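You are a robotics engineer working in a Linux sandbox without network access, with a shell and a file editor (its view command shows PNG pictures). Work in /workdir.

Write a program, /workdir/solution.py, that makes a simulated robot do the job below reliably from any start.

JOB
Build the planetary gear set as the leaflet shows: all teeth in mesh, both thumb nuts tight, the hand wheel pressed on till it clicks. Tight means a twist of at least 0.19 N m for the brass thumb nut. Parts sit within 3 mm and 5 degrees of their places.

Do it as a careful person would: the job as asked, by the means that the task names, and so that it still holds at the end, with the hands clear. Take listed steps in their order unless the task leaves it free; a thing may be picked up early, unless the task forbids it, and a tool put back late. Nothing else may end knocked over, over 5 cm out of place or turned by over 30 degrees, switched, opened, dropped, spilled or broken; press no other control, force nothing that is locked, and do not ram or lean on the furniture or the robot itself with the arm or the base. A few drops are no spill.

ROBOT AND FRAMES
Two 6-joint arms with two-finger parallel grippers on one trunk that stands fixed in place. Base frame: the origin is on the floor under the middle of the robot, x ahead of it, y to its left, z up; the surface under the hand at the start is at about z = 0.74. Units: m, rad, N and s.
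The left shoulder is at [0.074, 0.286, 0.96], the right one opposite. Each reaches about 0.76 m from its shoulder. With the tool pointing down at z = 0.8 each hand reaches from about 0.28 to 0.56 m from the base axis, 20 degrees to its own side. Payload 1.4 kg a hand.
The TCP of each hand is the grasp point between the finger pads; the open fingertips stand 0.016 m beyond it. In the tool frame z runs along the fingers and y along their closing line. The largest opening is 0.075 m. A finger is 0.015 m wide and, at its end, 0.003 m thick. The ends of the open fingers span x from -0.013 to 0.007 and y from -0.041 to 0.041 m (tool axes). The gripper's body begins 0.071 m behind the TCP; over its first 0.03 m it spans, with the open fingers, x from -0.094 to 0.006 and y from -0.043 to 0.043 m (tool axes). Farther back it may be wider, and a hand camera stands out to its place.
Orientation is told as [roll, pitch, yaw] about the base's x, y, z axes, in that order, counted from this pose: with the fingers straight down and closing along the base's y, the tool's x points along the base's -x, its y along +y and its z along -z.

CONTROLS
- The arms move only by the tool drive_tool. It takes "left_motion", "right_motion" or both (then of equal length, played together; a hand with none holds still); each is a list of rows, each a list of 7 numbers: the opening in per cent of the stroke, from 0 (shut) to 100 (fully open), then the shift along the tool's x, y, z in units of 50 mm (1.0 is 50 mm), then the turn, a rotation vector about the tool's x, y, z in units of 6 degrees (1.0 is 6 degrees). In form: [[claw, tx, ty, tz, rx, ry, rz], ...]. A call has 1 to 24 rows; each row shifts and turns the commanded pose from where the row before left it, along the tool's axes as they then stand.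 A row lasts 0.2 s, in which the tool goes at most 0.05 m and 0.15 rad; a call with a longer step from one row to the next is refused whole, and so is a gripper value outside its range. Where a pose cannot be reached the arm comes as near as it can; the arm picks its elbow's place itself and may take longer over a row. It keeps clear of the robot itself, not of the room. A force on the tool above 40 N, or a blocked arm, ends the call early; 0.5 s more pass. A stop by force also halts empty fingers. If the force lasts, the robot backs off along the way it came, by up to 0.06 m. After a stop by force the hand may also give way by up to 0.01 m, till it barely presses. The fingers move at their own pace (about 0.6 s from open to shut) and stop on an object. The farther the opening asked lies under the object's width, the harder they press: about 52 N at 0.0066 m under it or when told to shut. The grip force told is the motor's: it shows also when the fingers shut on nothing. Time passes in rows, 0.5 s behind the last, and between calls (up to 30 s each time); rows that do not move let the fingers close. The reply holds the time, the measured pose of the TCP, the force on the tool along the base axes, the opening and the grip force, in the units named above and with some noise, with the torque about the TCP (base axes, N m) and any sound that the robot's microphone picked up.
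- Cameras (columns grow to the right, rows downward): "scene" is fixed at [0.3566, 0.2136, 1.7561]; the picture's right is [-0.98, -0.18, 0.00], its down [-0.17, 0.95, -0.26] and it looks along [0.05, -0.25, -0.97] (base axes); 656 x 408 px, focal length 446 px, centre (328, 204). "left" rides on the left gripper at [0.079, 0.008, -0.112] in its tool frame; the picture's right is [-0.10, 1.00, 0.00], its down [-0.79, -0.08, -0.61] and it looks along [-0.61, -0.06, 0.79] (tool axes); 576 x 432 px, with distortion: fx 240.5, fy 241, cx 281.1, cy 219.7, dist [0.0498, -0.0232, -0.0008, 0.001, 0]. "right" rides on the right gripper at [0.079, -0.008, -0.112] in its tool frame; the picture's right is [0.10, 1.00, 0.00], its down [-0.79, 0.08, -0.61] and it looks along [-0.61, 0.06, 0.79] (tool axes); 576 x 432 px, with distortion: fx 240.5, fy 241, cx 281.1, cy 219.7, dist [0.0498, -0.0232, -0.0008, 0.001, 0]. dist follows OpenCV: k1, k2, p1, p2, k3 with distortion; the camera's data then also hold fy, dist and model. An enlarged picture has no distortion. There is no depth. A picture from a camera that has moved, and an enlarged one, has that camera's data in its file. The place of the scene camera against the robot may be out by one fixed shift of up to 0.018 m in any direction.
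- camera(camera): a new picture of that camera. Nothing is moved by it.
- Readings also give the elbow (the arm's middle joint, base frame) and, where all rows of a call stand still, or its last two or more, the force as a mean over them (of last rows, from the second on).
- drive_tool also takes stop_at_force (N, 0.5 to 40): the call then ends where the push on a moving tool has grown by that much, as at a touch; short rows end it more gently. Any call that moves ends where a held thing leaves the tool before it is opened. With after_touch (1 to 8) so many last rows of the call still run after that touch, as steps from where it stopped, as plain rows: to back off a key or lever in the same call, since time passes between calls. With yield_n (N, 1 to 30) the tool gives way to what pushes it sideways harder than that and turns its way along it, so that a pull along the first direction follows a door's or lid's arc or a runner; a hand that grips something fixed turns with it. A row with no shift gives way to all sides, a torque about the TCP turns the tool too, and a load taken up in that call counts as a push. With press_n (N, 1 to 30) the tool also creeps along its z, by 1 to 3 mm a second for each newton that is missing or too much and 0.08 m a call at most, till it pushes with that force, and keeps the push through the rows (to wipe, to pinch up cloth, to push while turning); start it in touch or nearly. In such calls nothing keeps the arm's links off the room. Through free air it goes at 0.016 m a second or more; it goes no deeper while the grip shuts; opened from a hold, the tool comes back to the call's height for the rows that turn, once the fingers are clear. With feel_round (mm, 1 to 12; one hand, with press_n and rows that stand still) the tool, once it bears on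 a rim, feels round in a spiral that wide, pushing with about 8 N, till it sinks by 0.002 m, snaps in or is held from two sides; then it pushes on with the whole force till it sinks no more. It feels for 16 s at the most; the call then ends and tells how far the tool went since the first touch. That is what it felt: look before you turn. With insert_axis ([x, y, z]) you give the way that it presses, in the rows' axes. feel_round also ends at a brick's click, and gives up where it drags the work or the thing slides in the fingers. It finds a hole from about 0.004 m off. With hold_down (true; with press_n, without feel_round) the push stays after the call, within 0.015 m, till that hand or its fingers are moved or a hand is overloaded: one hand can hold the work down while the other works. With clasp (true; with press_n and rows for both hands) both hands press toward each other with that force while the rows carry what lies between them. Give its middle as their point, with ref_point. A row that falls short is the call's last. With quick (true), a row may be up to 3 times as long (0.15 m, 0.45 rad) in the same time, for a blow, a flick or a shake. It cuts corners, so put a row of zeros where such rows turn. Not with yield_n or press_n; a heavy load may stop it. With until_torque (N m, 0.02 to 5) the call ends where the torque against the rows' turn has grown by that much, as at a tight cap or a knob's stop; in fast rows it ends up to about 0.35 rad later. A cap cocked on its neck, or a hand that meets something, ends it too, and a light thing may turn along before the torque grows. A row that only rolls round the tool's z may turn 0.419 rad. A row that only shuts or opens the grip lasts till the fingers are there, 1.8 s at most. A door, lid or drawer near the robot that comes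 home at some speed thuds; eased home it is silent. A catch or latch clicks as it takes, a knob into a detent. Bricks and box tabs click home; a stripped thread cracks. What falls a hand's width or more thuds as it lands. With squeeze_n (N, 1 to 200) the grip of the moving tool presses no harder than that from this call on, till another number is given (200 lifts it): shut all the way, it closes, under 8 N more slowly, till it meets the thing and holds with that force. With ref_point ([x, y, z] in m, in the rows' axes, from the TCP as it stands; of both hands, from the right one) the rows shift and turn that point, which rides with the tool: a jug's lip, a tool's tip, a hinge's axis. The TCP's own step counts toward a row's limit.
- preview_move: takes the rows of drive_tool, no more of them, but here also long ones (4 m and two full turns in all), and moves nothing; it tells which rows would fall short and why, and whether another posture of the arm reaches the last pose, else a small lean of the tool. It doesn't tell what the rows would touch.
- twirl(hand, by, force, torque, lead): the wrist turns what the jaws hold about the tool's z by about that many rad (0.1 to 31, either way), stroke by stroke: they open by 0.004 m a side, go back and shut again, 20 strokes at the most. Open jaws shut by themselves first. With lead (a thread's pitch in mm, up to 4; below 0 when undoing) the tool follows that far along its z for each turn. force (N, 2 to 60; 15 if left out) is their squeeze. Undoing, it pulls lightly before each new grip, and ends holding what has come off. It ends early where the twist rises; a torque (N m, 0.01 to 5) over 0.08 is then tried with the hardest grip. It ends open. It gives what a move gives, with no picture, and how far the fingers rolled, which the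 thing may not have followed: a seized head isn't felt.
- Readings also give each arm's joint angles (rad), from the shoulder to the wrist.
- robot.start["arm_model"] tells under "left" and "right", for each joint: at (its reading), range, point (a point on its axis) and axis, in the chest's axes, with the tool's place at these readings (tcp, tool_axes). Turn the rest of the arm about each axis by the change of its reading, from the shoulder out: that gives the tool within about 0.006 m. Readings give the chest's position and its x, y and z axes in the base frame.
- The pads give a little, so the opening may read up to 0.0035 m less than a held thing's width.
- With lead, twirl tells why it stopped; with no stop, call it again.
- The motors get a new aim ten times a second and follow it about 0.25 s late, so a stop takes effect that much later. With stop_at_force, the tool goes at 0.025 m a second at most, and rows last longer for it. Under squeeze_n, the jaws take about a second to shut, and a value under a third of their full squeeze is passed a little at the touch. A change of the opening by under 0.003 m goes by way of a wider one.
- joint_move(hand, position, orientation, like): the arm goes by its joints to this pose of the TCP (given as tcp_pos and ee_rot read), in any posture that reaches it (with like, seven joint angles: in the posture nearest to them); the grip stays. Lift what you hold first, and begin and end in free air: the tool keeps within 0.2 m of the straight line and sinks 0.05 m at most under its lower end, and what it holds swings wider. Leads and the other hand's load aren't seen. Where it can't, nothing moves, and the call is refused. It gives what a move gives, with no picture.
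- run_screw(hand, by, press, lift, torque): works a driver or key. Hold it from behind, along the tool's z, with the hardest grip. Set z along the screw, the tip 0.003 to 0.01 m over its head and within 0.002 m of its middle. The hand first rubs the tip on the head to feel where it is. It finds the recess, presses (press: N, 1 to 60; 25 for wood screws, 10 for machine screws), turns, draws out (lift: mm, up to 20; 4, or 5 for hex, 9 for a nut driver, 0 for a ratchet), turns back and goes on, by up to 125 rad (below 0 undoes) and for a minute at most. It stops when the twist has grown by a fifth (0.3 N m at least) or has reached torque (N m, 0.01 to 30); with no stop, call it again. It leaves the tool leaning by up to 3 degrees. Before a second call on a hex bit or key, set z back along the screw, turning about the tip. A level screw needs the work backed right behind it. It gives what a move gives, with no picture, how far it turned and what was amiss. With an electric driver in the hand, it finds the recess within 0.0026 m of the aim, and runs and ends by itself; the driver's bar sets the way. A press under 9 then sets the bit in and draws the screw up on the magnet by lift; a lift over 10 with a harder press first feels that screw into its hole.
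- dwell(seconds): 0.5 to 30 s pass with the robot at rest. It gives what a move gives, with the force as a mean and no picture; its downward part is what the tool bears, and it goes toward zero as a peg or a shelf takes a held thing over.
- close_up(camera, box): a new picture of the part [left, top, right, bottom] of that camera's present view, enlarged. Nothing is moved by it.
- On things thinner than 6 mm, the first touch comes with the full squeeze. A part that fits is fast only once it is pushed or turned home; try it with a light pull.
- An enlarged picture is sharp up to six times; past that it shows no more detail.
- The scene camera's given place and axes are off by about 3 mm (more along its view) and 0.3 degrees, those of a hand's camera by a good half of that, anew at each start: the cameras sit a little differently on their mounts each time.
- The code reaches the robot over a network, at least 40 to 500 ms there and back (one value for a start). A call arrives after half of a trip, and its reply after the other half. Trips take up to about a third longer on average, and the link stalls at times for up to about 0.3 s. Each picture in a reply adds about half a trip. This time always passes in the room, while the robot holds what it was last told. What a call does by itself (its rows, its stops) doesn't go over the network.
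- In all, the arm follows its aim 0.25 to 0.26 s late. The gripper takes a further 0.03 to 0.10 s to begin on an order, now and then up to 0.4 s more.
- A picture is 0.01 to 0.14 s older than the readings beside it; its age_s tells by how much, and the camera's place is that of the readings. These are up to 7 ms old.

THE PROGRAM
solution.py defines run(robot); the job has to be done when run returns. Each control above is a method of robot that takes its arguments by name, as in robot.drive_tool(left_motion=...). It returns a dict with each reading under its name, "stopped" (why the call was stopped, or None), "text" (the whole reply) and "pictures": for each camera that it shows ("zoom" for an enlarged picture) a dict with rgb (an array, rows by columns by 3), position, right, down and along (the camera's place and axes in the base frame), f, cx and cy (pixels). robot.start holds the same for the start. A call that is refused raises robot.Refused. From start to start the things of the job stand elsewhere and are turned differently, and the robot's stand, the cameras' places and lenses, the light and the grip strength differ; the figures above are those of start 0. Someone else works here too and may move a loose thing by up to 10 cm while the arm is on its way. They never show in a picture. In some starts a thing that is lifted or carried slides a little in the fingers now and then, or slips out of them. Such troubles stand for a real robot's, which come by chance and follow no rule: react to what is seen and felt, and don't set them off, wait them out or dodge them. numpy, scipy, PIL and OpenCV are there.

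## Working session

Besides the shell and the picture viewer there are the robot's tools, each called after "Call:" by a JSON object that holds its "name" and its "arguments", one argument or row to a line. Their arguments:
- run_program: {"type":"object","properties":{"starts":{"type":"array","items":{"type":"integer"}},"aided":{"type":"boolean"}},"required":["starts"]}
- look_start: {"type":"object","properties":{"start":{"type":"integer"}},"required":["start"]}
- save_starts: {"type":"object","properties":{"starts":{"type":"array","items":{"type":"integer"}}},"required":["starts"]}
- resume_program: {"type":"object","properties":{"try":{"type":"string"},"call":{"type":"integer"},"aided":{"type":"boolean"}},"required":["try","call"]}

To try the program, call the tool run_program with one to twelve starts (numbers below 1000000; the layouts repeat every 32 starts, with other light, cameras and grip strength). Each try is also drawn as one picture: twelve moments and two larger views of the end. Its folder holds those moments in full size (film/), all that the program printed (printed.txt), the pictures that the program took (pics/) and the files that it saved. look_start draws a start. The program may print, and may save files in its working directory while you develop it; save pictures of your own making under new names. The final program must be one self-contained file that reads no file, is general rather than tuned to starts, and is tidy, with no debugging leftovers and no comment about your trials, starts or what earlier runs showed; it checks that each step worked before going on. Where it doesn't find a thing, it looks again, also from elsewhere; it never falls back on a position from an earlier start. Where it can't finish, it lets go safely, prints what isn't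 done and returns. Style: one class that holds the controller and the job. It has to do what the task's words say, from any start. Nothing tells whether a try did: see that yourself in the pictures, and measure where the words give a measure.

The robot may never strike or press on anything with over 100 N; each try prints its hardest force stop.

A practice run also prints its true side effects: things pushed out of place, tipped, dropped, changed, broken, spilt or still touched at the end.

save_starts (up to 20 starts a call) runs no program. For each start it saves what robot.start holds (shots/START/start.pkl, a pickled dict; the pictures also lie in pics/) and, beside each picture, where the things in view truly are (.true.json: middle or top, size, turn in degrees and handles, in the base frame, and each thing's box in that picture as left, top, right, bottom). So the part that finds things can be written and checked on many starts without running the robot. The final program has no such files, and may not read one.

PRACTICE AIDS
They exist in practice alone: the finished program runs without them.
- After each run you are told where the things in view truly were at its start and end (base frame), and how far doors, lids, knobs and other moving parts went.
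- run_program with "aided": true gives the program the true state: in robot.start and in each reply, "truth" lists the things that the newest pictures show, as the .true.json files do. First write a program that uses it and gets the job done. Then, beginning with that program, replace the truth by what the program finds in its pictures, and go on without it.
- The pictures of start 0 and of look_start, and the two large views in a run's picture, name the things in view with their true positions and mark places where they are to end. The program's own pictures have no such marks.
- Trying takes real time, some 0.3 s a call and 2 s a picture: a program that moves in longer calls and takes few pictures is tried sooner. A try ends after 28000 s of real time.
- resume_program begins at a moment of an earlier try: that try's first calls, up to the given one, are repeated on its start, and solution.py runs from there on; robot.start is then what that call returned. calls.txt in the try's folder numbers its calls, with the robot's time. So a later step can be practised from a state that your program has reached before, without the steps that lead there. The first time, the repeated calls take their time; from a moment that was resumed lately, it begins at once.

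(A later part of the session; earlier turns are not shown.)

```bash
cd /workdir; cat src/a_base.py; cat src/b_vision.py
```

```text
"""Builds the planetary gear set.

The scene camera takes stock of the parts. Each arm is calibrated by looking at the plate, and the
plate is drawn to where the arms reach it well. Every part is then measured by the hand's camera
before it is gripped, measured again in the fingers over the plate, lowered gently and checked.
"""
import functools
import itertools
import math
from types import SimpleNamespace as Record

import cv2
import numpy as np
from scipy.optimize import least_squares

MM = 1e-3
DEG = math.pi / 180
UP = np.array([0.0, 0.0, 1.0])
TABLE = 0.74
TRANSIT = TABLE + 0.076  # hands and what they carry pass above this height
HOVER = 0.022  # the open fingers take aim from this high above a grip
PITCH = 1 * MM  # of the posts' thread
LIGHT_SQUEEZE, FULL_SQUEEZE = 12, 200  # N
TIGHT = 0.3  # N m as read: the 0.19 that is asked, the wrist's friction and a margin


# ---------------------------------------------------------------- poses

def rot(x=0.0, y=0.0, z=0.0):
    """The matrix of a rotation vector."""
    return cv2.Rodrigues(np.array([x, y, z], float))[0]


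def rotvec(R):
    v = np.array([R[2, 1] - R[1, 2], R[0, 2] - R[2, 0], R[1, 0] - R[0, 1]]) / 2
    sine = np.linalg.norm(v)
    return v if sine < 1e-9 else v * math.atan2(sine, (np.trace(R[:3, :3]) - 1) / 2) / sine


def pose(p=(0, 0, 0), R=None):
    T = np.eye(4)
    T[:3, 3] = p
    if R is not None:
        T[:3, :3] = R
    return T


def twist(x):
    return pose(x[:3], rot(*x[3:]))


def spin(angle, p=(0, 0, 0)):
    return pose(p, rot(z=angle))


def inv(T):
    return pose(-T[:3, :3].T @ T[:3, 3], T[:3, :3].T)


def apply(T, P):
    return np.asarray(P, float) @ T[:3, :3].T + T[:3, 3]


def raised(T, dz):
    return pose(dz * UP) @ T


def heading(T):
    return math.atan2(T[1, 0], T[0, 0])


def lean(T):
    return math.acos(np.clip(T[2, 2], -1, 1))


def level(T, z=None):
    """The pose set upright, at its own height or at the given one."""
    return spin(heading(T), [*T[:2, 3], T[2, 3] if z is None else z])


def wrap(angle, period=2 * math.pi):
    return (angle + period / 2) % period - period / 2


def gap(A, B):
    """The horizontal distance of two poses."""
    return float(np.linalg.norm(A[:2, 3] - B[:2, 3]))


def turn_between(A, B):
    return float(np.linalg.norm(rotvec(A[:3, :3].T @ B[:3, :3])))


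def camera_pose(picture):
    u, _, vt = np.linalg.svd(np.array([picture[k] for k in ("right", "down", "along")]).T)
    return pose(picture["position"], u @ vt)


# ---------------------------------------------------------------- arms

SHOULDER, UPPER_ARM, FOREARM, WRIST_LINK = 0.02, 0.264, 0.2523, 0.074
WRIST = np.array([-0.044, 0, -0.1663])  # in the tool frame
DOWN = np.diag([-1.0, 1, -1])
JOINT_LOW = np.array([-2.0, -1.0, 0.33, -1.15, -1.3, -1.92])
JOINT_HIGH = np.array([2.0, 1.95, 2.65, 1.7, 1.3, 1.92])
JOINT_STOPS = np.array([[-2.5, -1.5, 0.12, -1.28, -1.5, -2.04], [2.5, 2.04, 2.8, 1.76, 1.5, 2.04]])
STIFFNESS = np.array([80, 80, 80, 10, 10, 10])  # of the joints, N m/rad
# Expected sizes of an arm's errors: its base, joint zeros, sag by reach and the camera's mount.
ARM_ERRORS = np.r_[[12 * MM] * 2, 3 * MM, [0.1 * DEG] * 2, DEG, [2 * DEG] * 6, [0.02] * 3,
                   [1.5 * MM] * 3, [0.2 * DEG] * 3]


def tool_pose(p, yaw=0.0, pitch=0.0, roll=0.0):
    return pose(p, rot(z=yaw) @ rot(y=pitch) @ rot(x=roll) @ DOWN)


def forward(base, q):
    """The tool's pose for the joint angles: swing, shoulder, elbow, wrist, side tilt and roll."""
    swing, shoulder, elbow, wrist, side, roll = q
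    pitch = shoulder + elbow + wrist - math.pi
    r = SHOULDER + UPPER_ARM * math.sin(shoulder) + FOREARM * math.sin(shoulder + elbow)
    z = UPPER_ARM * math.cos(shoulder) + FOREARM * math.cos(shoulder + elbow)
    centre = rot(z=swing) @ [r - WRIST_LINK * math.sin(pitch), 0, z - WRIST_LINK * math.cos(pitch)]
    R = rot(z=swing) @ rot(y=pitch) @ rot(x=side) @ rot(z=roll) @ DOWN
    return pose(base + centre - R @ WRIST, R)


def inverse(base, T):
    """The joint angles for a pose of the tool; out of reach, those of the stretched arm."""
    x, y, z = apply(T, WRIST) - base
    swing = math.atan2(y, x)
    M = rot(z=-swing) @ T[:3, :3] @ DOWN
    pitch = math.atan2(M[0, 2], M[2, 2])
    r, z = math.hypot(x, y) - SHOULDER + WRIST_LINK * math.sin(pitch), z + WRIST_LINK * math.cos(pitch)
    cosine = (r * r + z * z - UPPER_ARM ** 2 - FOREARM ** 2) / (2 * UPPER_ARM * FOREARM)
    elbow = math.acos(max(-1, min(1, cosine)))
    shoulder = math.atan2(r, z) - math.atan2(FOREARM * math.sin(elbow), UPPER_ARM + FOREARM * math.cos(elbow))
    return np.array([swing, shoulder, elbow, pitch + math.pi - shoulder - elbow,
                     -math.asin(max(-1, min(1, M[1, 2]))), math.atan2(M[1, 0], M[1, 1])])


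def joint_errors(errors, q):
    """How far the joints truly stand from their readings."""
    hand = 0.13 * math.sin(q[1] + q[2] + q[3])
    fore = hand + FOREARM * math.sin(q[1] + q[2])
    return errors[6:12] + np.r_[0, errors[12:15] * [fore + UPPER_ARM * math.sin(q[1]), fore, hand], 0, 0]


def true_pose(base, errors, q):
    return twist(errors[:6]) @ forward(base, q + joint_errors(errors, q))


def joints_for(arm, T):
    """The readings at which the arm's tool truly stands at T."""
    q = true = inverse(arm.base, inv(twist(arm.errors[:6])) @ T)
    for _ in range(2):
        q = true - joint_errors(arm.errors, q)
    return q


def command_for(arm, T, push):
    """The command under which the tool stands at T and bears down with a force, and not sideways."""
    q = joints_for(arm, T)
    if push:
        levers = np.array([forward(arm.base, q - e)[2, 3] - forward(arm.base, q)[2, 3] for e in np.eye(6) * 1e-4]) / 1e-4
        q = q + push * levers / STIFFNESS
    return forward(arm.base, np.clip(q, *JOINT_STOPS))


def reaches(arm, T):
    q = joints_for(arm, T)
    return bool((q > JOINT_LOW).all() and (q < JOINT_HIGH).all())


def radius(arm, T):
    return float(np.linalg.norm(T[:2, 3] - arm.base[:2]))


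def to_cylinder(arm, T):
    """A tool pose as bearing, radius and height round the shoulder, with yaw, pitch and roll."""
    bearing = math.atan2(*(T[:2, 3] - arm.base[:2])[::-1])
    M = rot(z=-bearing) @ T[:3, :3] @ DOWN
    return np.array([bearing, radius(arm, T), T[2, 3], heading(M), -math.asin(M[2, 0]), math.atan2(M[2, 1], M[2, 2])])


def from_cylinder(arm, c):
    return tool_pose([*(arm.base[:2] + polar(c[1], c[0])[0]), c[2]], c[0] + c[3], c[4], c[5])


# Sections of a finger in the tool frame: z, from x, to x, thickness (mm).
FINGER = np.array([(16, -5, 7, 3), (-12, -29, 7, 8), (-35, -54, 7, 17), (-52, -90, 7, 25), (-100, -94, 7, 25)])
FINGER_TIP = np.array([7 * MM, 0, 16 * MM])
STROKE = 0.075


@functools.lru_cache
def finger_points(width):
    """Points on both fingers at this opening, in the tool frame."""
    points = []
    for z in np.r_[16:-36:-3, -40:-101:-12]:
        x0, x1, thick = (np.interp(-z, -FINGER[:, 0], FINGER[:, k]) for k in (1, 2, 3))
        points += itertools.product(np.linspace(x0, x1, int((x1 - x0) / 5) + 2),
                                    np.linspace(0, thick, int(thick / 5) + 2) + width / MM / 2, [z])
    points = np.array(points) * MM
    return np.vstack([points, points * [1, -1, 1]])


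def body_points(mount):
    """Points on the hand's camera, its stalk, the gripper's body and the wrist, in the tool frame."""
    cube = np.array(list(itertools.product(np.linspace(-1, 1, 5), repeat=3)))
    return np.vstack([apply(mount, cube * 0.016 - [0, 0, 0.01]), np.linspace(mount[:3, 3], WRIST, 24),
                      cube * [0.05, 0.043, 0.015] - [0.044, 0, 0.086], WRIST + cube * 0.05])


# ---------------------------------------------------------------- shapes (given in mm)

def polar(r, a):
    return np.c_[r * np.cos(a), r * np.sin(a)]


def toothed(n, flank):
    """The outline of n teeth, each flank given as (radius, half width) from root to tip."""
    steps = np.arange(0, len(flank) - 0.9, 0.5)
    r, w = (np.interp(steps, range(len(flank)), column) for column in zip(*flank))
    a = np.arcsin(w / r)
    r, a = np.r_[r, r[::-1], r[0]], np.r_[-a, a[::-1], math.pi / n]
    return polar(np.tile(r, n), (a + 2 * math.pi / n * np.arange(n)[:, None]).ravel())


def fluted(n, outer, depth):
    a = np.arange(8 * n) * math.pi / 4 / n
    return polar(outer - depth * (1 - np.cos(n * a)) / 2, a)


def rounded(discs, n=240):
    """The convex outline round discs (x, y, radius), in n even steps."""
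    a = np.arange(360) * DEG
    reach = [x * np.cos(a) + y * np.sin(a) + r for x, y, r in discs]
    x, y, r = np.array(discs, float)[np.argmax(reach, 0)].T
    P = np.c_[x, y] + polar(r, a)
    P = np.vstack([P, P[:1]])
    s = np.r_[0, np.cumsum(np.linalg.norm(np.diff(P, axis=0), axis=1))]
    return np.array([np.interp(np.arange(n) * s[-1] / n, s, column) for column in P.T]).T


def prism(outline, z0, z1, edges, at=(0, 0), hole=None, weight=1.0):
    """An upright solid; outline and hole are radii or polygons round its axis.

    edges names what pictures show of it: top rim, bottom rim, sides, the hole's rim and lower rim.
    """
    def loop(o):
        if np.isscalar(o):
            o = polar(o, np.linspace(0, 2 * math.pi, int(np.clip(6 * o, 24, 160)), endpoint=False))
        radii = np.interp(np.linspace(-math.pi, math.pi, 1441), np.arctan2(o[:, 1], o[:, 0]),
                          np.linalg.norm(o, axis=1), period=2 * math.pi)
        return o * MM, radii * MM

    s = Record(z0=z0 * MM, z1=z1 * MM, at=np.array(at) * MM, edges=edges, weight=weight,
               round=np.isscalar(outline), hole=None)
    s.outline, s.outer = loop(outline)
    s.radius = s.outer.max()
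    if hole is not None:
        s.hole, s.inner = loop(hole)
    return s


def loops(s, z):
    """The outline of a solid, and that of its hole, at a height."""
    return [np.c_[o + s.at, np.full(len(o), z)] for o in (s.outline, s.hole) if o is not None]


def corners(solids, T):
    return apply(T, np.vstack([loops(s, z)[0][::4] for s in solids for z in (s.z0, s.z1)]))


def inside(s, P, grow=0.0):
    """Which points lie in the solid, grown by a margin."""
    x, y = P[..., 0] - s.at[0], P[..., 1] - s.at[1]
    r, k = np.hypot(x, y), np.rint((np.arctan2(y, x) / math.pi + 1) * 720).astype(int)
    hit = (r < s.outer[k] + grow) & (P[..., 2] > s.z0 - grow) & (P[..., 2] < s.z1 + grow)
    return hit if s.hole is None else hit & (r > s.inner[k] - grow)


def blocked(solids, P, eye, grow=-0.12 * MM):
    """Which of the lines from the points P to the eye pass through the solids."""
    D = eye - P
    dz = np.where(np.abs(D[:, 2]) < 1e-7, 1e-7, D[:, 2])
    a = (D[:, :2] ** 2).sum(1) + 1e-12
    result = np.zeros(len(P), bool)
    for s in solids:
        Q = P[:, :2] - s.at
        b = (Q * D[:, :2]).sum(1)
        half = np.sqrt(np.maximum(b * b - a * ((Q * Q).sum(1) - (s.radius + grow) ** 2), 0))
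        low, high = (s.z0 - grow - P[:, 2]) / dz, (s.z1 + grow - P[:, 2]) / dz
        t0 = np.maximum(np.maximum(np.minimum(low, high), (-b - half) / a), 0)
        t1 = np.minimum(np.minimum(np.maximum(low, high), (-b + half) / a), 1)
        i = np.flatnonzero((t1 > t0) & ~result)
        t = t0[i, None] + (t1 - t0)[i, None] * np.linspace(0.002, 0.998, 16)
        result[i] = inside(s, P[i, None] + t[..., None] * D[i, None], grow).any(1)
    return result


def contour(solids, eye):
    """Points, tangents and weights along the edges that the solids may show to the eye."""
    out = []
    for s in solids:
        for key, loop, z in (("t", s.outline, s.z1), ("b", s.outline, s.z0),
                             ("h", s.hole, s.z1), ("l", s.hole, s.z0)):
            if key in s.edges:
                t = np.roll(loop, -1, 0) - np.roll(loop, 1, 0)
                t /= np.linalg.norm(t, axis=1)[:, None]
                out.append(np.c_[loop + s.at, np.full(len(t), z), t, np.tile([0, s.weight], (len(t), 1))])
        if "s" in s.edges:
            d = eye[:2] - s.at
            side = math.acos(min(1, s.radius / np.linalg.norm(d)))
            z = np.linspace(s.z0, s.z1, round((s.z1 - s.z0) / MM) + 2)[1:-1]
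            for xy in s.at + polar(s.radius, math.atan2(d[1], d[0]) + np.array([side, -side])):
                out.append(np.c_[np.tile(xy, (len(z), 1)), z, np.tile([0, 0, 1, s.weight], (len(z), 1))])
    out = np.vstack(out)
    return out[:, :3], out[:, 3:6], out[:, 6]


# ---------------------------------------------------------------- the kit

def kind(name, solids, colour, period, handles, seats=(), entry=0, outline=None, proud=0):
    """A kind of part; lengths in mm, angles in degrees.

    period: the turn after which it looks the same (0 for a round part)
    handles: (x, y, heading, height of the finger tips, width) for each way to grip it
    seats: (x, y, z) of its places on the plate; entry: how far above them it meets other parts
    outline: the solid whose outline is sought from above
    proud: how far above its place it rests till it is screwed or pressed home
    """
    return Record(name=name, solids=solids, colour=colour, period=period * DEG, entry=entry * MM, proud=proud * MM,
                  handles=[(spin(a * DEG, [x * MM, y * MM, z * MM]), w * MM) for x, y, a, z, w in handles],
                  seats=[pose(np.array(s) * MM) for s in seats], outline=outline or solids[0],
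                  height=max(s.z1 for s in solids), radius=solids[0].radius)


PINS = [(x, y) for x in (-25.46, 25.46) for y in (-25.46, 25.46)]
POSTS = [(-86, 0), (86, 0)]
TEETH = [prism(toothed(12, [(14.4, 2.4), (17, 2.27), (18.7, 1.72), (20.4, 0.7)]), 1.5, 10, "b"),
         prism(toothed(12, [(14.4, 1.2), (17, 1.06), (18.7, 0.85), (20.3, 0.4)]), 0, 12.5, "t")]
SLAB = rounded([(x, y, 14) for x in (-89.8, 89.8) for y in (-61.7, 61.7)])

PLATE = kind("plate", [prism(SLAB, 0, 11.1, "t", weight=2), prism(SLAB, 0, 1, "b", weight=0.4),
                       prism(3.9, 12, 21.9, "tbs")]
             + [prism(3.9, 12, 32.9, "tbs", at) for at in PINS]
             + [prism(2.9, 12, 60, "bs", at, weight=0.5) for at in POSTS],
             "solid", 180, [(x, y, a, z, 7.8) for a in range(0, 360, 20)
                           for x, y, z in [(0, 0, 14)] + [(*at, 20) for at in PINS]])
SUN = kind("sun gear", TEETH + [prism(7.45, 12, 38.7, "tbs"), prism(4.4, 38.7, 47.6, "tbs")], "yellow", 30,
           [(0, 0, a, 22, 15) for a in (0, 15)], [(0, 0, 12)], 10, prism(17.5, 0, 12.5, ""))
PLANET = kind("planet gear", TEETH + [prism(8.95, 12, 24, "tbsh", hole=4.17)], "green", 30,
              [(0, 0, a, 15, 18) for a in (0, 15)], [(*at, 12) for at in PINS], 21, prism(17.5, 0, 12.5, ""))
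RING = kind("ring gear", [prism(65, 0, 21.5, "tbsh", hole=57.3),
                          prism(60, 0.3, 10, "l", hole=toothed(36, [(51.7, 4.0), (54, 3.0), (57.2, 1.4)]), weight=0.5),
                          prism(60, 0, 11.9, "h", hole=toothed(36, [(51.6, 4.06), (54, 3.5), (57.2, 3.1)]), weight=0.5)],
            "warm", 10, [(0, y, 0, 14.5, 7.7) for y in (-61.2, 61.2)], [(0, 0, 12)], 13,
< truncated lines 360-377 >
...he rest."""
    solids = list(PLATE.solids)
    for part in parts:
        turn = rot(z=heading(part.pose))[:2, :2].T / MM
        x, y, z = part.pose[:3, 3] / MM
        for s in part.kind.solids:
            firm = part.kind is BRIDGE or (s.round and part.kind is not RING)
            solids.append(prism(s.outline @ turn, z + s.z0 / MM, z + s.z1 / MM, s.edges if firm else "", (x, y),
                                None if s.hole is None else s.hole @ turn))
    return Record(**{**vars(PLATE), "solids": solids})


def turns(k):
    """The turns that leave a part of this kind as it looks."""
    step = k.period or 15 * DEG
    return [spin(a) for a in np.arange(0, 2 * math.pi - step / 2, step)]


def grasp(handle, tilt):
    """The tool's pose for a handle, leaning about the fingers' closing line."""
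    T = tool_pose([0, 0, 0], pitch=-tilt)
    tip = np.array([np.interp(tilt / DEG, [-30, 0, 45, 55], [-8, -7, 0, -3]), 0, 12 * math.sin(max(0, -tilt))]) * MM
    return handle @ pose(tip - apply(T, FINGER_TIP)) @ T


# ---------------------------------------------------------------- pictures

MAT_COLOUR = np.log([146, 176, 193]).astype(np.float32)


def pixel(view, P):
    """Where points of the base frame lie in a view."""
    X = apply(inv(view.pose), P)
    return X[..., :2] / np.maximum(X[..., 2:], 1e-3) * view.f + view.centre


def sample(image, uv, border=cv2.BORDER_REPLICATE):
    uv = np.clip(uv, -1e4, 1e4).astype(np.float32)
    return cv2.remap(image, uv[..., 0], uv[..., 1], cv2.INTER_LINEAR, borderMode=border)


def make_view(picture, T, cast):
    """A picture taken from the pose T, freed of its camera's colour cast."""
    rgb = picture["rgb"].astype(np.float32)
    return Record(pose=T, f=picture["f"], centre=np.array([picture["cx"], picture["cy"]]) - 0.5,
                  size=np.array(rgb.shape[1::-1]), clear=np.ones(rgb.shape[:2], np.float32), masks={},
                  tone=cv2.GaussianBlur(np.sqrt(rgb + 8) * 14, (0, 0), 0.7),
                  log=np.log(cv2.GaussianBlur(rgb, (0, 0), 0.7) + 6) - cast)


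def colour_cast(view):
    """How the mat, which is the commonest light blue on the table, differs from its usual colour."""
    x, y = np.meshgrid(np.arange(0.32, 0.64, 0.003), np.arange(-0.3, 0.45, 0.003))
    uv = pixel(view, np.dstack([x, y, np.full_like(x, TABLE)]))
    colours = sample(view.log, uv)[sample(view.clear, uv, cv2.BORDER_CONSTANT) > 0.5]
    r, g, b = colours.T
    colours = colours[(b - r > 0.03) & (b - r < 0.65) & (b - g < 0.3) & (b - g > -0.05)]
    if len(colours) < 200:
        raise RuntimeError("the mat is not in view")
    return np.median(colours[colours[:, 1] >= np.median(colours[:, 1])], axis=0) - MAT_COLOUR


def colour_mask(view, colour):
    """From -1 to 1: how surely each pixel has this colour; 0 where the fingers hide it."""
    if colour not in view.masks:
        r, g, b = cv2.split(view.log)
        light = g - MAT_COLOUR[1]
        warm = np.minimum(np.maximum(r, g - 0.15) - b - 0.22, 0.25 - (g - r))
        terms = {"green": lambda: (g - r - 0.35, 2 * (g - b - 0.04)),
                 "blue": lambda: (b - r - 0.62, 2 * (b - g - 0.26)),
                 "warm": lambda: (warm,),
                 "yellow": lambda: (warm, 0.68 - (r - g)),
                 "brass": lambda: (np.maximum(warm, np.minimum(0.15 - (b - r), 2 * (light - 0.1))), 0.68 - (r - g)),
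                 "red": lambda: (warm, r - g - 0.55),
                 "dark": lambda: (2 * (0.3 - np.abs(b - r)), 0.25 - (g - r), -0.85 - light),
                 "solid": lambda: (-0.15 * colour_mask(view, "mat"),),
                 "mat": lambda: (2 * (b - r - 0.165), 2 * (g - r - 0.07), 0.66 - (b - r), b - g + 0.06, light + 1.5)}
        view.masks[colour] = np.clip(np.minimum.reduce(terms[colour]()) / 0.15, -1, 1) * view.clear
    return view.masks[colour]


def silhouette(view, solids, T, shrink):
    """The solids' shadow in a view that is shrunk by a whole factor."""
    image = np.zeros(view.size[::-1] // shrink, np.uint8)
    for s in solids:
        ends = pixel(view, apply(T, [[*s.at, s.z0], [*s.at, s.z1]]))
        for z in np.linspace(s.z0, s.z1, 2 + min(30, int(np.linalg.norm(ends[1] - ends[0]) / shrink / 1.5))):
            uv = [np.clip(pixel(view, apply(T, o)), -1e4, 1e4) for o in loops(s, z)]
            cv2.fillPoly(image, [np.int32(((o + 0.5) / shrink - 0.5) * 16) for o in uv], 1, shift=4)
    return image


def search(view, k, poses, reach, sigma):
    """The pose, moved across the view by up to reach, whose shadow best matches the part's colour.

    Its distance is the likeliest one for a place whose errors are sigma.
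    """
    eye, place = view.pose[:3, 3], poses[0][:3, 3]
    scale = view.f / np.linalg.norm(place - eye)
    shrink = max(1, int(0.45 * MM * scale))
    w, h = view.size // shrink
    mask = cv2.resize(colour_mask(view, k.colour)[:h * shrink, :w * shrink], (w, h), interpolation=cv2.INTER_AREA)
    pad, rim = int(reach * scale / shrink) + 1, 2 * int(0.08 * k.radius * scale / shrink) + 3
    mask = cv2.copyMakeBorder(mask, pad, pad, pad, pad, cv2.BORDER_CONSTANT, value=0)
    best = -math.inf, poses[0], np.zeros(2)
    for T in poses:
        shadow = silhouette(view, k.solids, T, shrink)
        wider = cv2.dilate(shadow, np.ones((rim, rim), np.uint8))
        x, y, w, h = cv2.boundingRect(wider)
        if w:
            template = (np.float32(2) * shadow - wider)[y:y + h, x:x + w]
            scores = cv2.matchTemplate(mask[y:y + h + 2 * pad, x:x + w + 2 * pad], template, cv2.TM_CCORR)
            _, score, _, peak = cv2.minMaxLoc(scores)
            if score > best[0]:
                best = score, T, (np.array(peak) - pad) * shrink
    _, T, shift = best
    ray = view.pose[:3, :3] @ np.r_[(pixel(view, place) + shift - view.centre) / view.f, 1]
    weighted = ray / np.square(sigma[:3])
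    return pose(eye + ray * (weighted @ (place - eye)) / (weighted @ ray), T[:3, :3])


def measure(view, solids, T, reach, mask=None, others=()):
    """Finds the solids' edges in a view, within reach of where the pose T puts them.

    With a mask, only the outer outline is sought, as the border of that mask.
    others are the things that may hide the edges.
    """
    eye = apply(inv(T), view.pose[:3, 3])
    P, tangent, weight = contour(solids, eye)
    uv = pixel(view, apply(T, P))
    keep = (uv > 3).all(1) & (uv < view.size - 4).all(1) & (sample(view.clear, uv[None])[0] > 0.99)
    keep &= ~blocked(solids, P, eye)
    for other in others:
        into = inv(other.pose) @ T
        keep &= ~blocked(other.kind.solids, apply(into, P), apply(into, eye), 0.5 * MM)
    normal = np.cross(tangent, eye - P)
    normal /= np.linalg.norm(normal, axis=1)[:, None] + 1e-12
    if mask is not None:
        left, right = (blocked(solids, eye + 2 * (P + side * 0.4 * MM * normal - eye), eye, 0) for side in (1, -1))
        keep &= left != right
        normal[left] *= -1
    if not keep.any():
        return None
    P, uv, normal, weight = P[keep], uv[keep], normal[keep], weight[keep]
    along = pixel(view, apply(T, P + 1e-4 * tangent[keep])) - uv
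    across = along[:, ::-1] * [-1, 1] / (np.linalg.norm(along, axis=1)[:, None] + 1e-12)
    outward = ((pixel(view, apply(T, P + 1e-4 * normal)) - uv) * across).sum(1)
    across *= np.sign(outward)[:, None]
    scale = np.abs(outward) / 1e-4 + 1e-9
    span = max(2.0, reach * np.median(scale))
    s = np.arange(-round(2 * span) - 3, round(2 * span) + 4) / 2
    lines = uv[:, None] + s[:, None] * across[:, None]
    if mask is None:
        profile = sum(sample(view.tone, lines + k * across[:, None, ::-1] * [1, -1]) for k in (-1, 0, 1)) / 3
        slope = (np.linalg.norm(profile[:, 2:] - profile[:, :-2], axis=2) - 1.2) / 6
    else:
        profile = sample(mask, lines)
        slope = (profile[:, :-2] - profile[:, 2:]) * (np.abs(profile[:, :-2] + profile[:, 2:]) < 1.6) * 3
    s, rows = s[2:-2], np.arange(len(P))
    before, here, after = slope[:, :-2], slope[:, 1:-1], slope[:, 2:]
    peaks = np.sqrt(np.maximum(here, 0)) * (here >= before) * (here > after) * np.exp(-(s / span) ** 2)
    k = peaks.argmax(1)
    a, b, c = before[rows, k], here[rows, k], after[rows, k]
    offset = s[k] + np.clip((a - c) / np.minimum(a - 2 * b + c, -1e-6), -1, 1) / 4
    return Record(P=P, uv=uv, normal=normal, miss=offset / scale, scale=scale, weight=weight,
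                  found=np.clip(b, 0, 1) * (peaks[rows, k] > 0))


def fit(view, k, guess, sigma, others=(), start=None, coarse=(3, 2, 1), fine=(0.7, 0.5, 0.4)):
    """The pose of a part that best matches the view and a guess whose errors are sigma (mm, degrees).

    The outline of its colour is matched within the coarse reaches, then all its edges within the
    fine ones (mm). The result tells what share of the edges was found in place, and how many.
    """
    stiffness = np.diag(1 / (np.array(sigma) * np.repeat([MM, DEG], 3)) ** 2)
    T = guess if start is None else start
    for reach, mask in [(r, colour_mask(view, k.colour)) for r in coarse] + [(r, None) for r in fine]:
        m = measure(view, k.solids, T, reach * MM, mask, others)
        if m is None:
            good, weight = np.zeros(1), np.ones(1)
            continue
        J = np.c_[m.normal, np.cross(m.P, m.normal)]
        noise = np.hypot(0.1 * MM, 0.35 / m.scale)
        back = inv(T) @ guess
        back = np.r_[back[:3, 3], rotvec(back)]
        x = np.zeros(6)
        for _ in range(5):
            error = (m.miss - J @ x) / np.maximum(0.6 * reach * MM, 2 * noise)
            w = m.weight * m.found / (1 + error ** 2) ** 2 / noise ** 2 / 8
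            x = np.linalg.solve(J.T @ (J * w[:, None]) + stiffness, J.T @ (w * m.miss) + stiffness @ back)
        T = T @ twist(x)
        good, weight = (np.abs(m.miss - J @ x) < 2.2 * noise) & (m.found > 0.1), m.weight
    return Record(kind=k, pose=T, share=float(good @ weight / weight.sum()), count=int(good.sum()), shown=len(good))


def merit(seen):
    return seen.share * math.sqrt(seen.count)


def find(view, thing, sigma, reach, others=()):
    """Fits a thing that may lie as far as reach from its pose, and be turned a little."""
    k, start = thing.kind, thing.pose
    angles = np.arange(-4, 4) * min(k.period / 8, 3.75 * DEG) if k.period else [0]
    for span in (reach, 4 * MM):
        start = search(view, k, [pose(start[:3, 3], thing.pose[:3, :3]) @ spin(a) for a in angles], span, sigma)
    guess = pose(thing.pose[:3, 3], start[:3, :3])
    ways = [(guess, start, (3, 2, 1), ())] if k.radius < 0.05 else \
        [(guess, start, (8, 5, 3, 2, 1), wide) for wide in ((), (4, 3, 2, 1.2))]
    ways += [(thing.pose, thing.pose, (), wide) for wide in ((1.2,), (3, 2, 1.2))]
    fits = [fit(view, k, guess, sigma, others, start, coarse, wide + (0.7, 0.5, 0.4))
            for guess, start, coarse, wide in ways]
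    return max(fits, key=lambda seen: merit(seen) / (1 + (gap(seen.pose, thing.pose) / MM / sigma[0] / 4) ** 2))


# ---------------------------------------------------------------- maps of the table

CELL = 1.5 * MM
MAP_ORIGIN = np.array([0.05, -0.66])
MAP_SHAPE = 880, 540
MAP_POINTS = np.dstack(np.meshgrid(*(np.arange(n) for n in MAP_SHAPE[::-1]))) * CELL + MAP_ORIGIN
STAND = np.where((MAP_POINTS[..., 0] < 0.168) & (np.abs(MAP_POINTS[..., 1]) < 0.44), 0.885, 0)  # bears the arms


def cell(P):
    return (np.asarray(P)[..., :2] - MAP_ORIGIN) / CELL


def lookup(image, P):
    column, row = np.moveaxis(np.clip(np.rint(cell(P)).astype(int), 0, np.array(MAP_SHAPE[::-1]) - 1), -1, 0)
    return image[row, column]


def disc(r):
    n = 2 * round(r / CELL) + 1
    return cv2.getStructuringElement(cv2.MORPH_ELLIPSE, (n, n))


def draw(image, polygons, value=1):
    cv2.fillPoly(image, [np.int32(cell(P) * 16) for P in polygons], value, shift=4)
    return image


def footprints(things):
    """The map of what the things cover."""
    image = np.zeros(MAP_SHAPE, np.uint8)
    for t in things:
        draw(image, [apply(t.pose, loops(t.kind.solids[0], 0)[0])])
    return image


def heights(things):
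    """The map of how high the things stand."""
    image = np.full(MAP_SHAPE, TABLE - 0.01, np.float32)
    tops = [[apply(t.pose, o) for o in loops(s, s.z1)] for t in things for s in t.kind.solids]
    for top in sorted(tops, key=lambda top: top[0][:, 2].max()):
        draw(image, top, float(top[0][:, 2].max()))
    return image


def distances(covered):
    """The map of the distance to what is covered."""
    return cv2.distanceTransform(np.uint8(covered == 0), cv2.DIST_L2, 5) * CELL


def overhead(views, colour, z):
    """The map of where the views show a colour, taking it to lie at the height z."""
    total = 0
    for view in views:
        lens = np.array([[view.f, 0, view.centre[0]], [0, view.f, view.centre[1]], [0, 0, 1]])
        plane = np.array([[CELL, 0, MAP_ORIGIN[0]], [0, CELL, MAP_ORIGIN[1]], [0, 0, z], [0, 0, 1]])
        total = total + cv2.warpPerspective(colour_mask(view, colour), lens @ inv(view.pose)[:3] @ plane,
                                            MAP_SHAPE[::-1], flags=cv2.INTER_LINEAR | cv2.WARP_INVERSE_MAP)
    return np.uint8(total > 0)


def spot(views, k, ground):
    """Where patches of this kind's colour and shape lie amid the ground, with a score for each."""
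    mask = overhead(views, k.colour, TABLE + k.outline.z0) & overhead(views, k.colour, TABLE + k.outline.z1)
    if k.colour == "dark":
        _, labels, boxes, _ = cv2.connectedComponentsWithStats(mask)
        mask *= (boxes[:, 2:4].max(1) * CELL < 0.08)[labels]
    shrink = 1 if k.outline.round else 4
    mask, ground = (cv2.resize(np.float32(m), None, fx=1 / shrink, fy=1 / shrink, interpolation=cv2.INTER_AREA)
                    for m in (mask, ground))
    step = CELL * shrink
    half = int((k.radius + 0.016) / step)
    best, angles = np.zeros_like(mask), np.zeros_like(mask)
    for angle in [0.0] if k.outline.round else np.arange(0, math.pi, 3 * DEG):
        outline = [np.int32((apply(spin(angle), o)[:, :2] / step + half) * 16) for o in loops(k.outline, 0)]
        shape = cv2.fillPoly(np.zeros((2 * half + 1,) * 2, np.float32), outline, 1, shift=4)
        rim = cv2.dilate(shape, disc(0.012 / shrink)) - cv2.dilate(shape, disc(0.003 / shrink))
        score = cv2.filter2D(mask, -1, shape / shape.sum() - rim / rim.sum())
        score *= np.clip(cv2.filter2D(ground, -1, rim / rim.sum()) / 0.45, 0, 1)
        angles[score > best] = angle
        best = np.maximum(best, score)
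    found = []
    while len(found) < 8 and best.max() > 0.45:
        _, score, _, peak = cv2.minMaxLoc(best)
        near = cv2.circle(np.zeros(best.shape, np.uint8), peak, int(1.7 * k.radius / step), 1, -1) > 0
        middle = np.argwhere(near & (best > score - 0.03)).mean(0)[::-1]
        place = MAP_ORIGIN + ((middle + 0.5) * shrink - 0.5) * CELL
        found.append(Record(kind=k, score=score, pose=spin(angles[peak[::-1]], [*place, TABLE])))
        best[near] = 0
    return found
```

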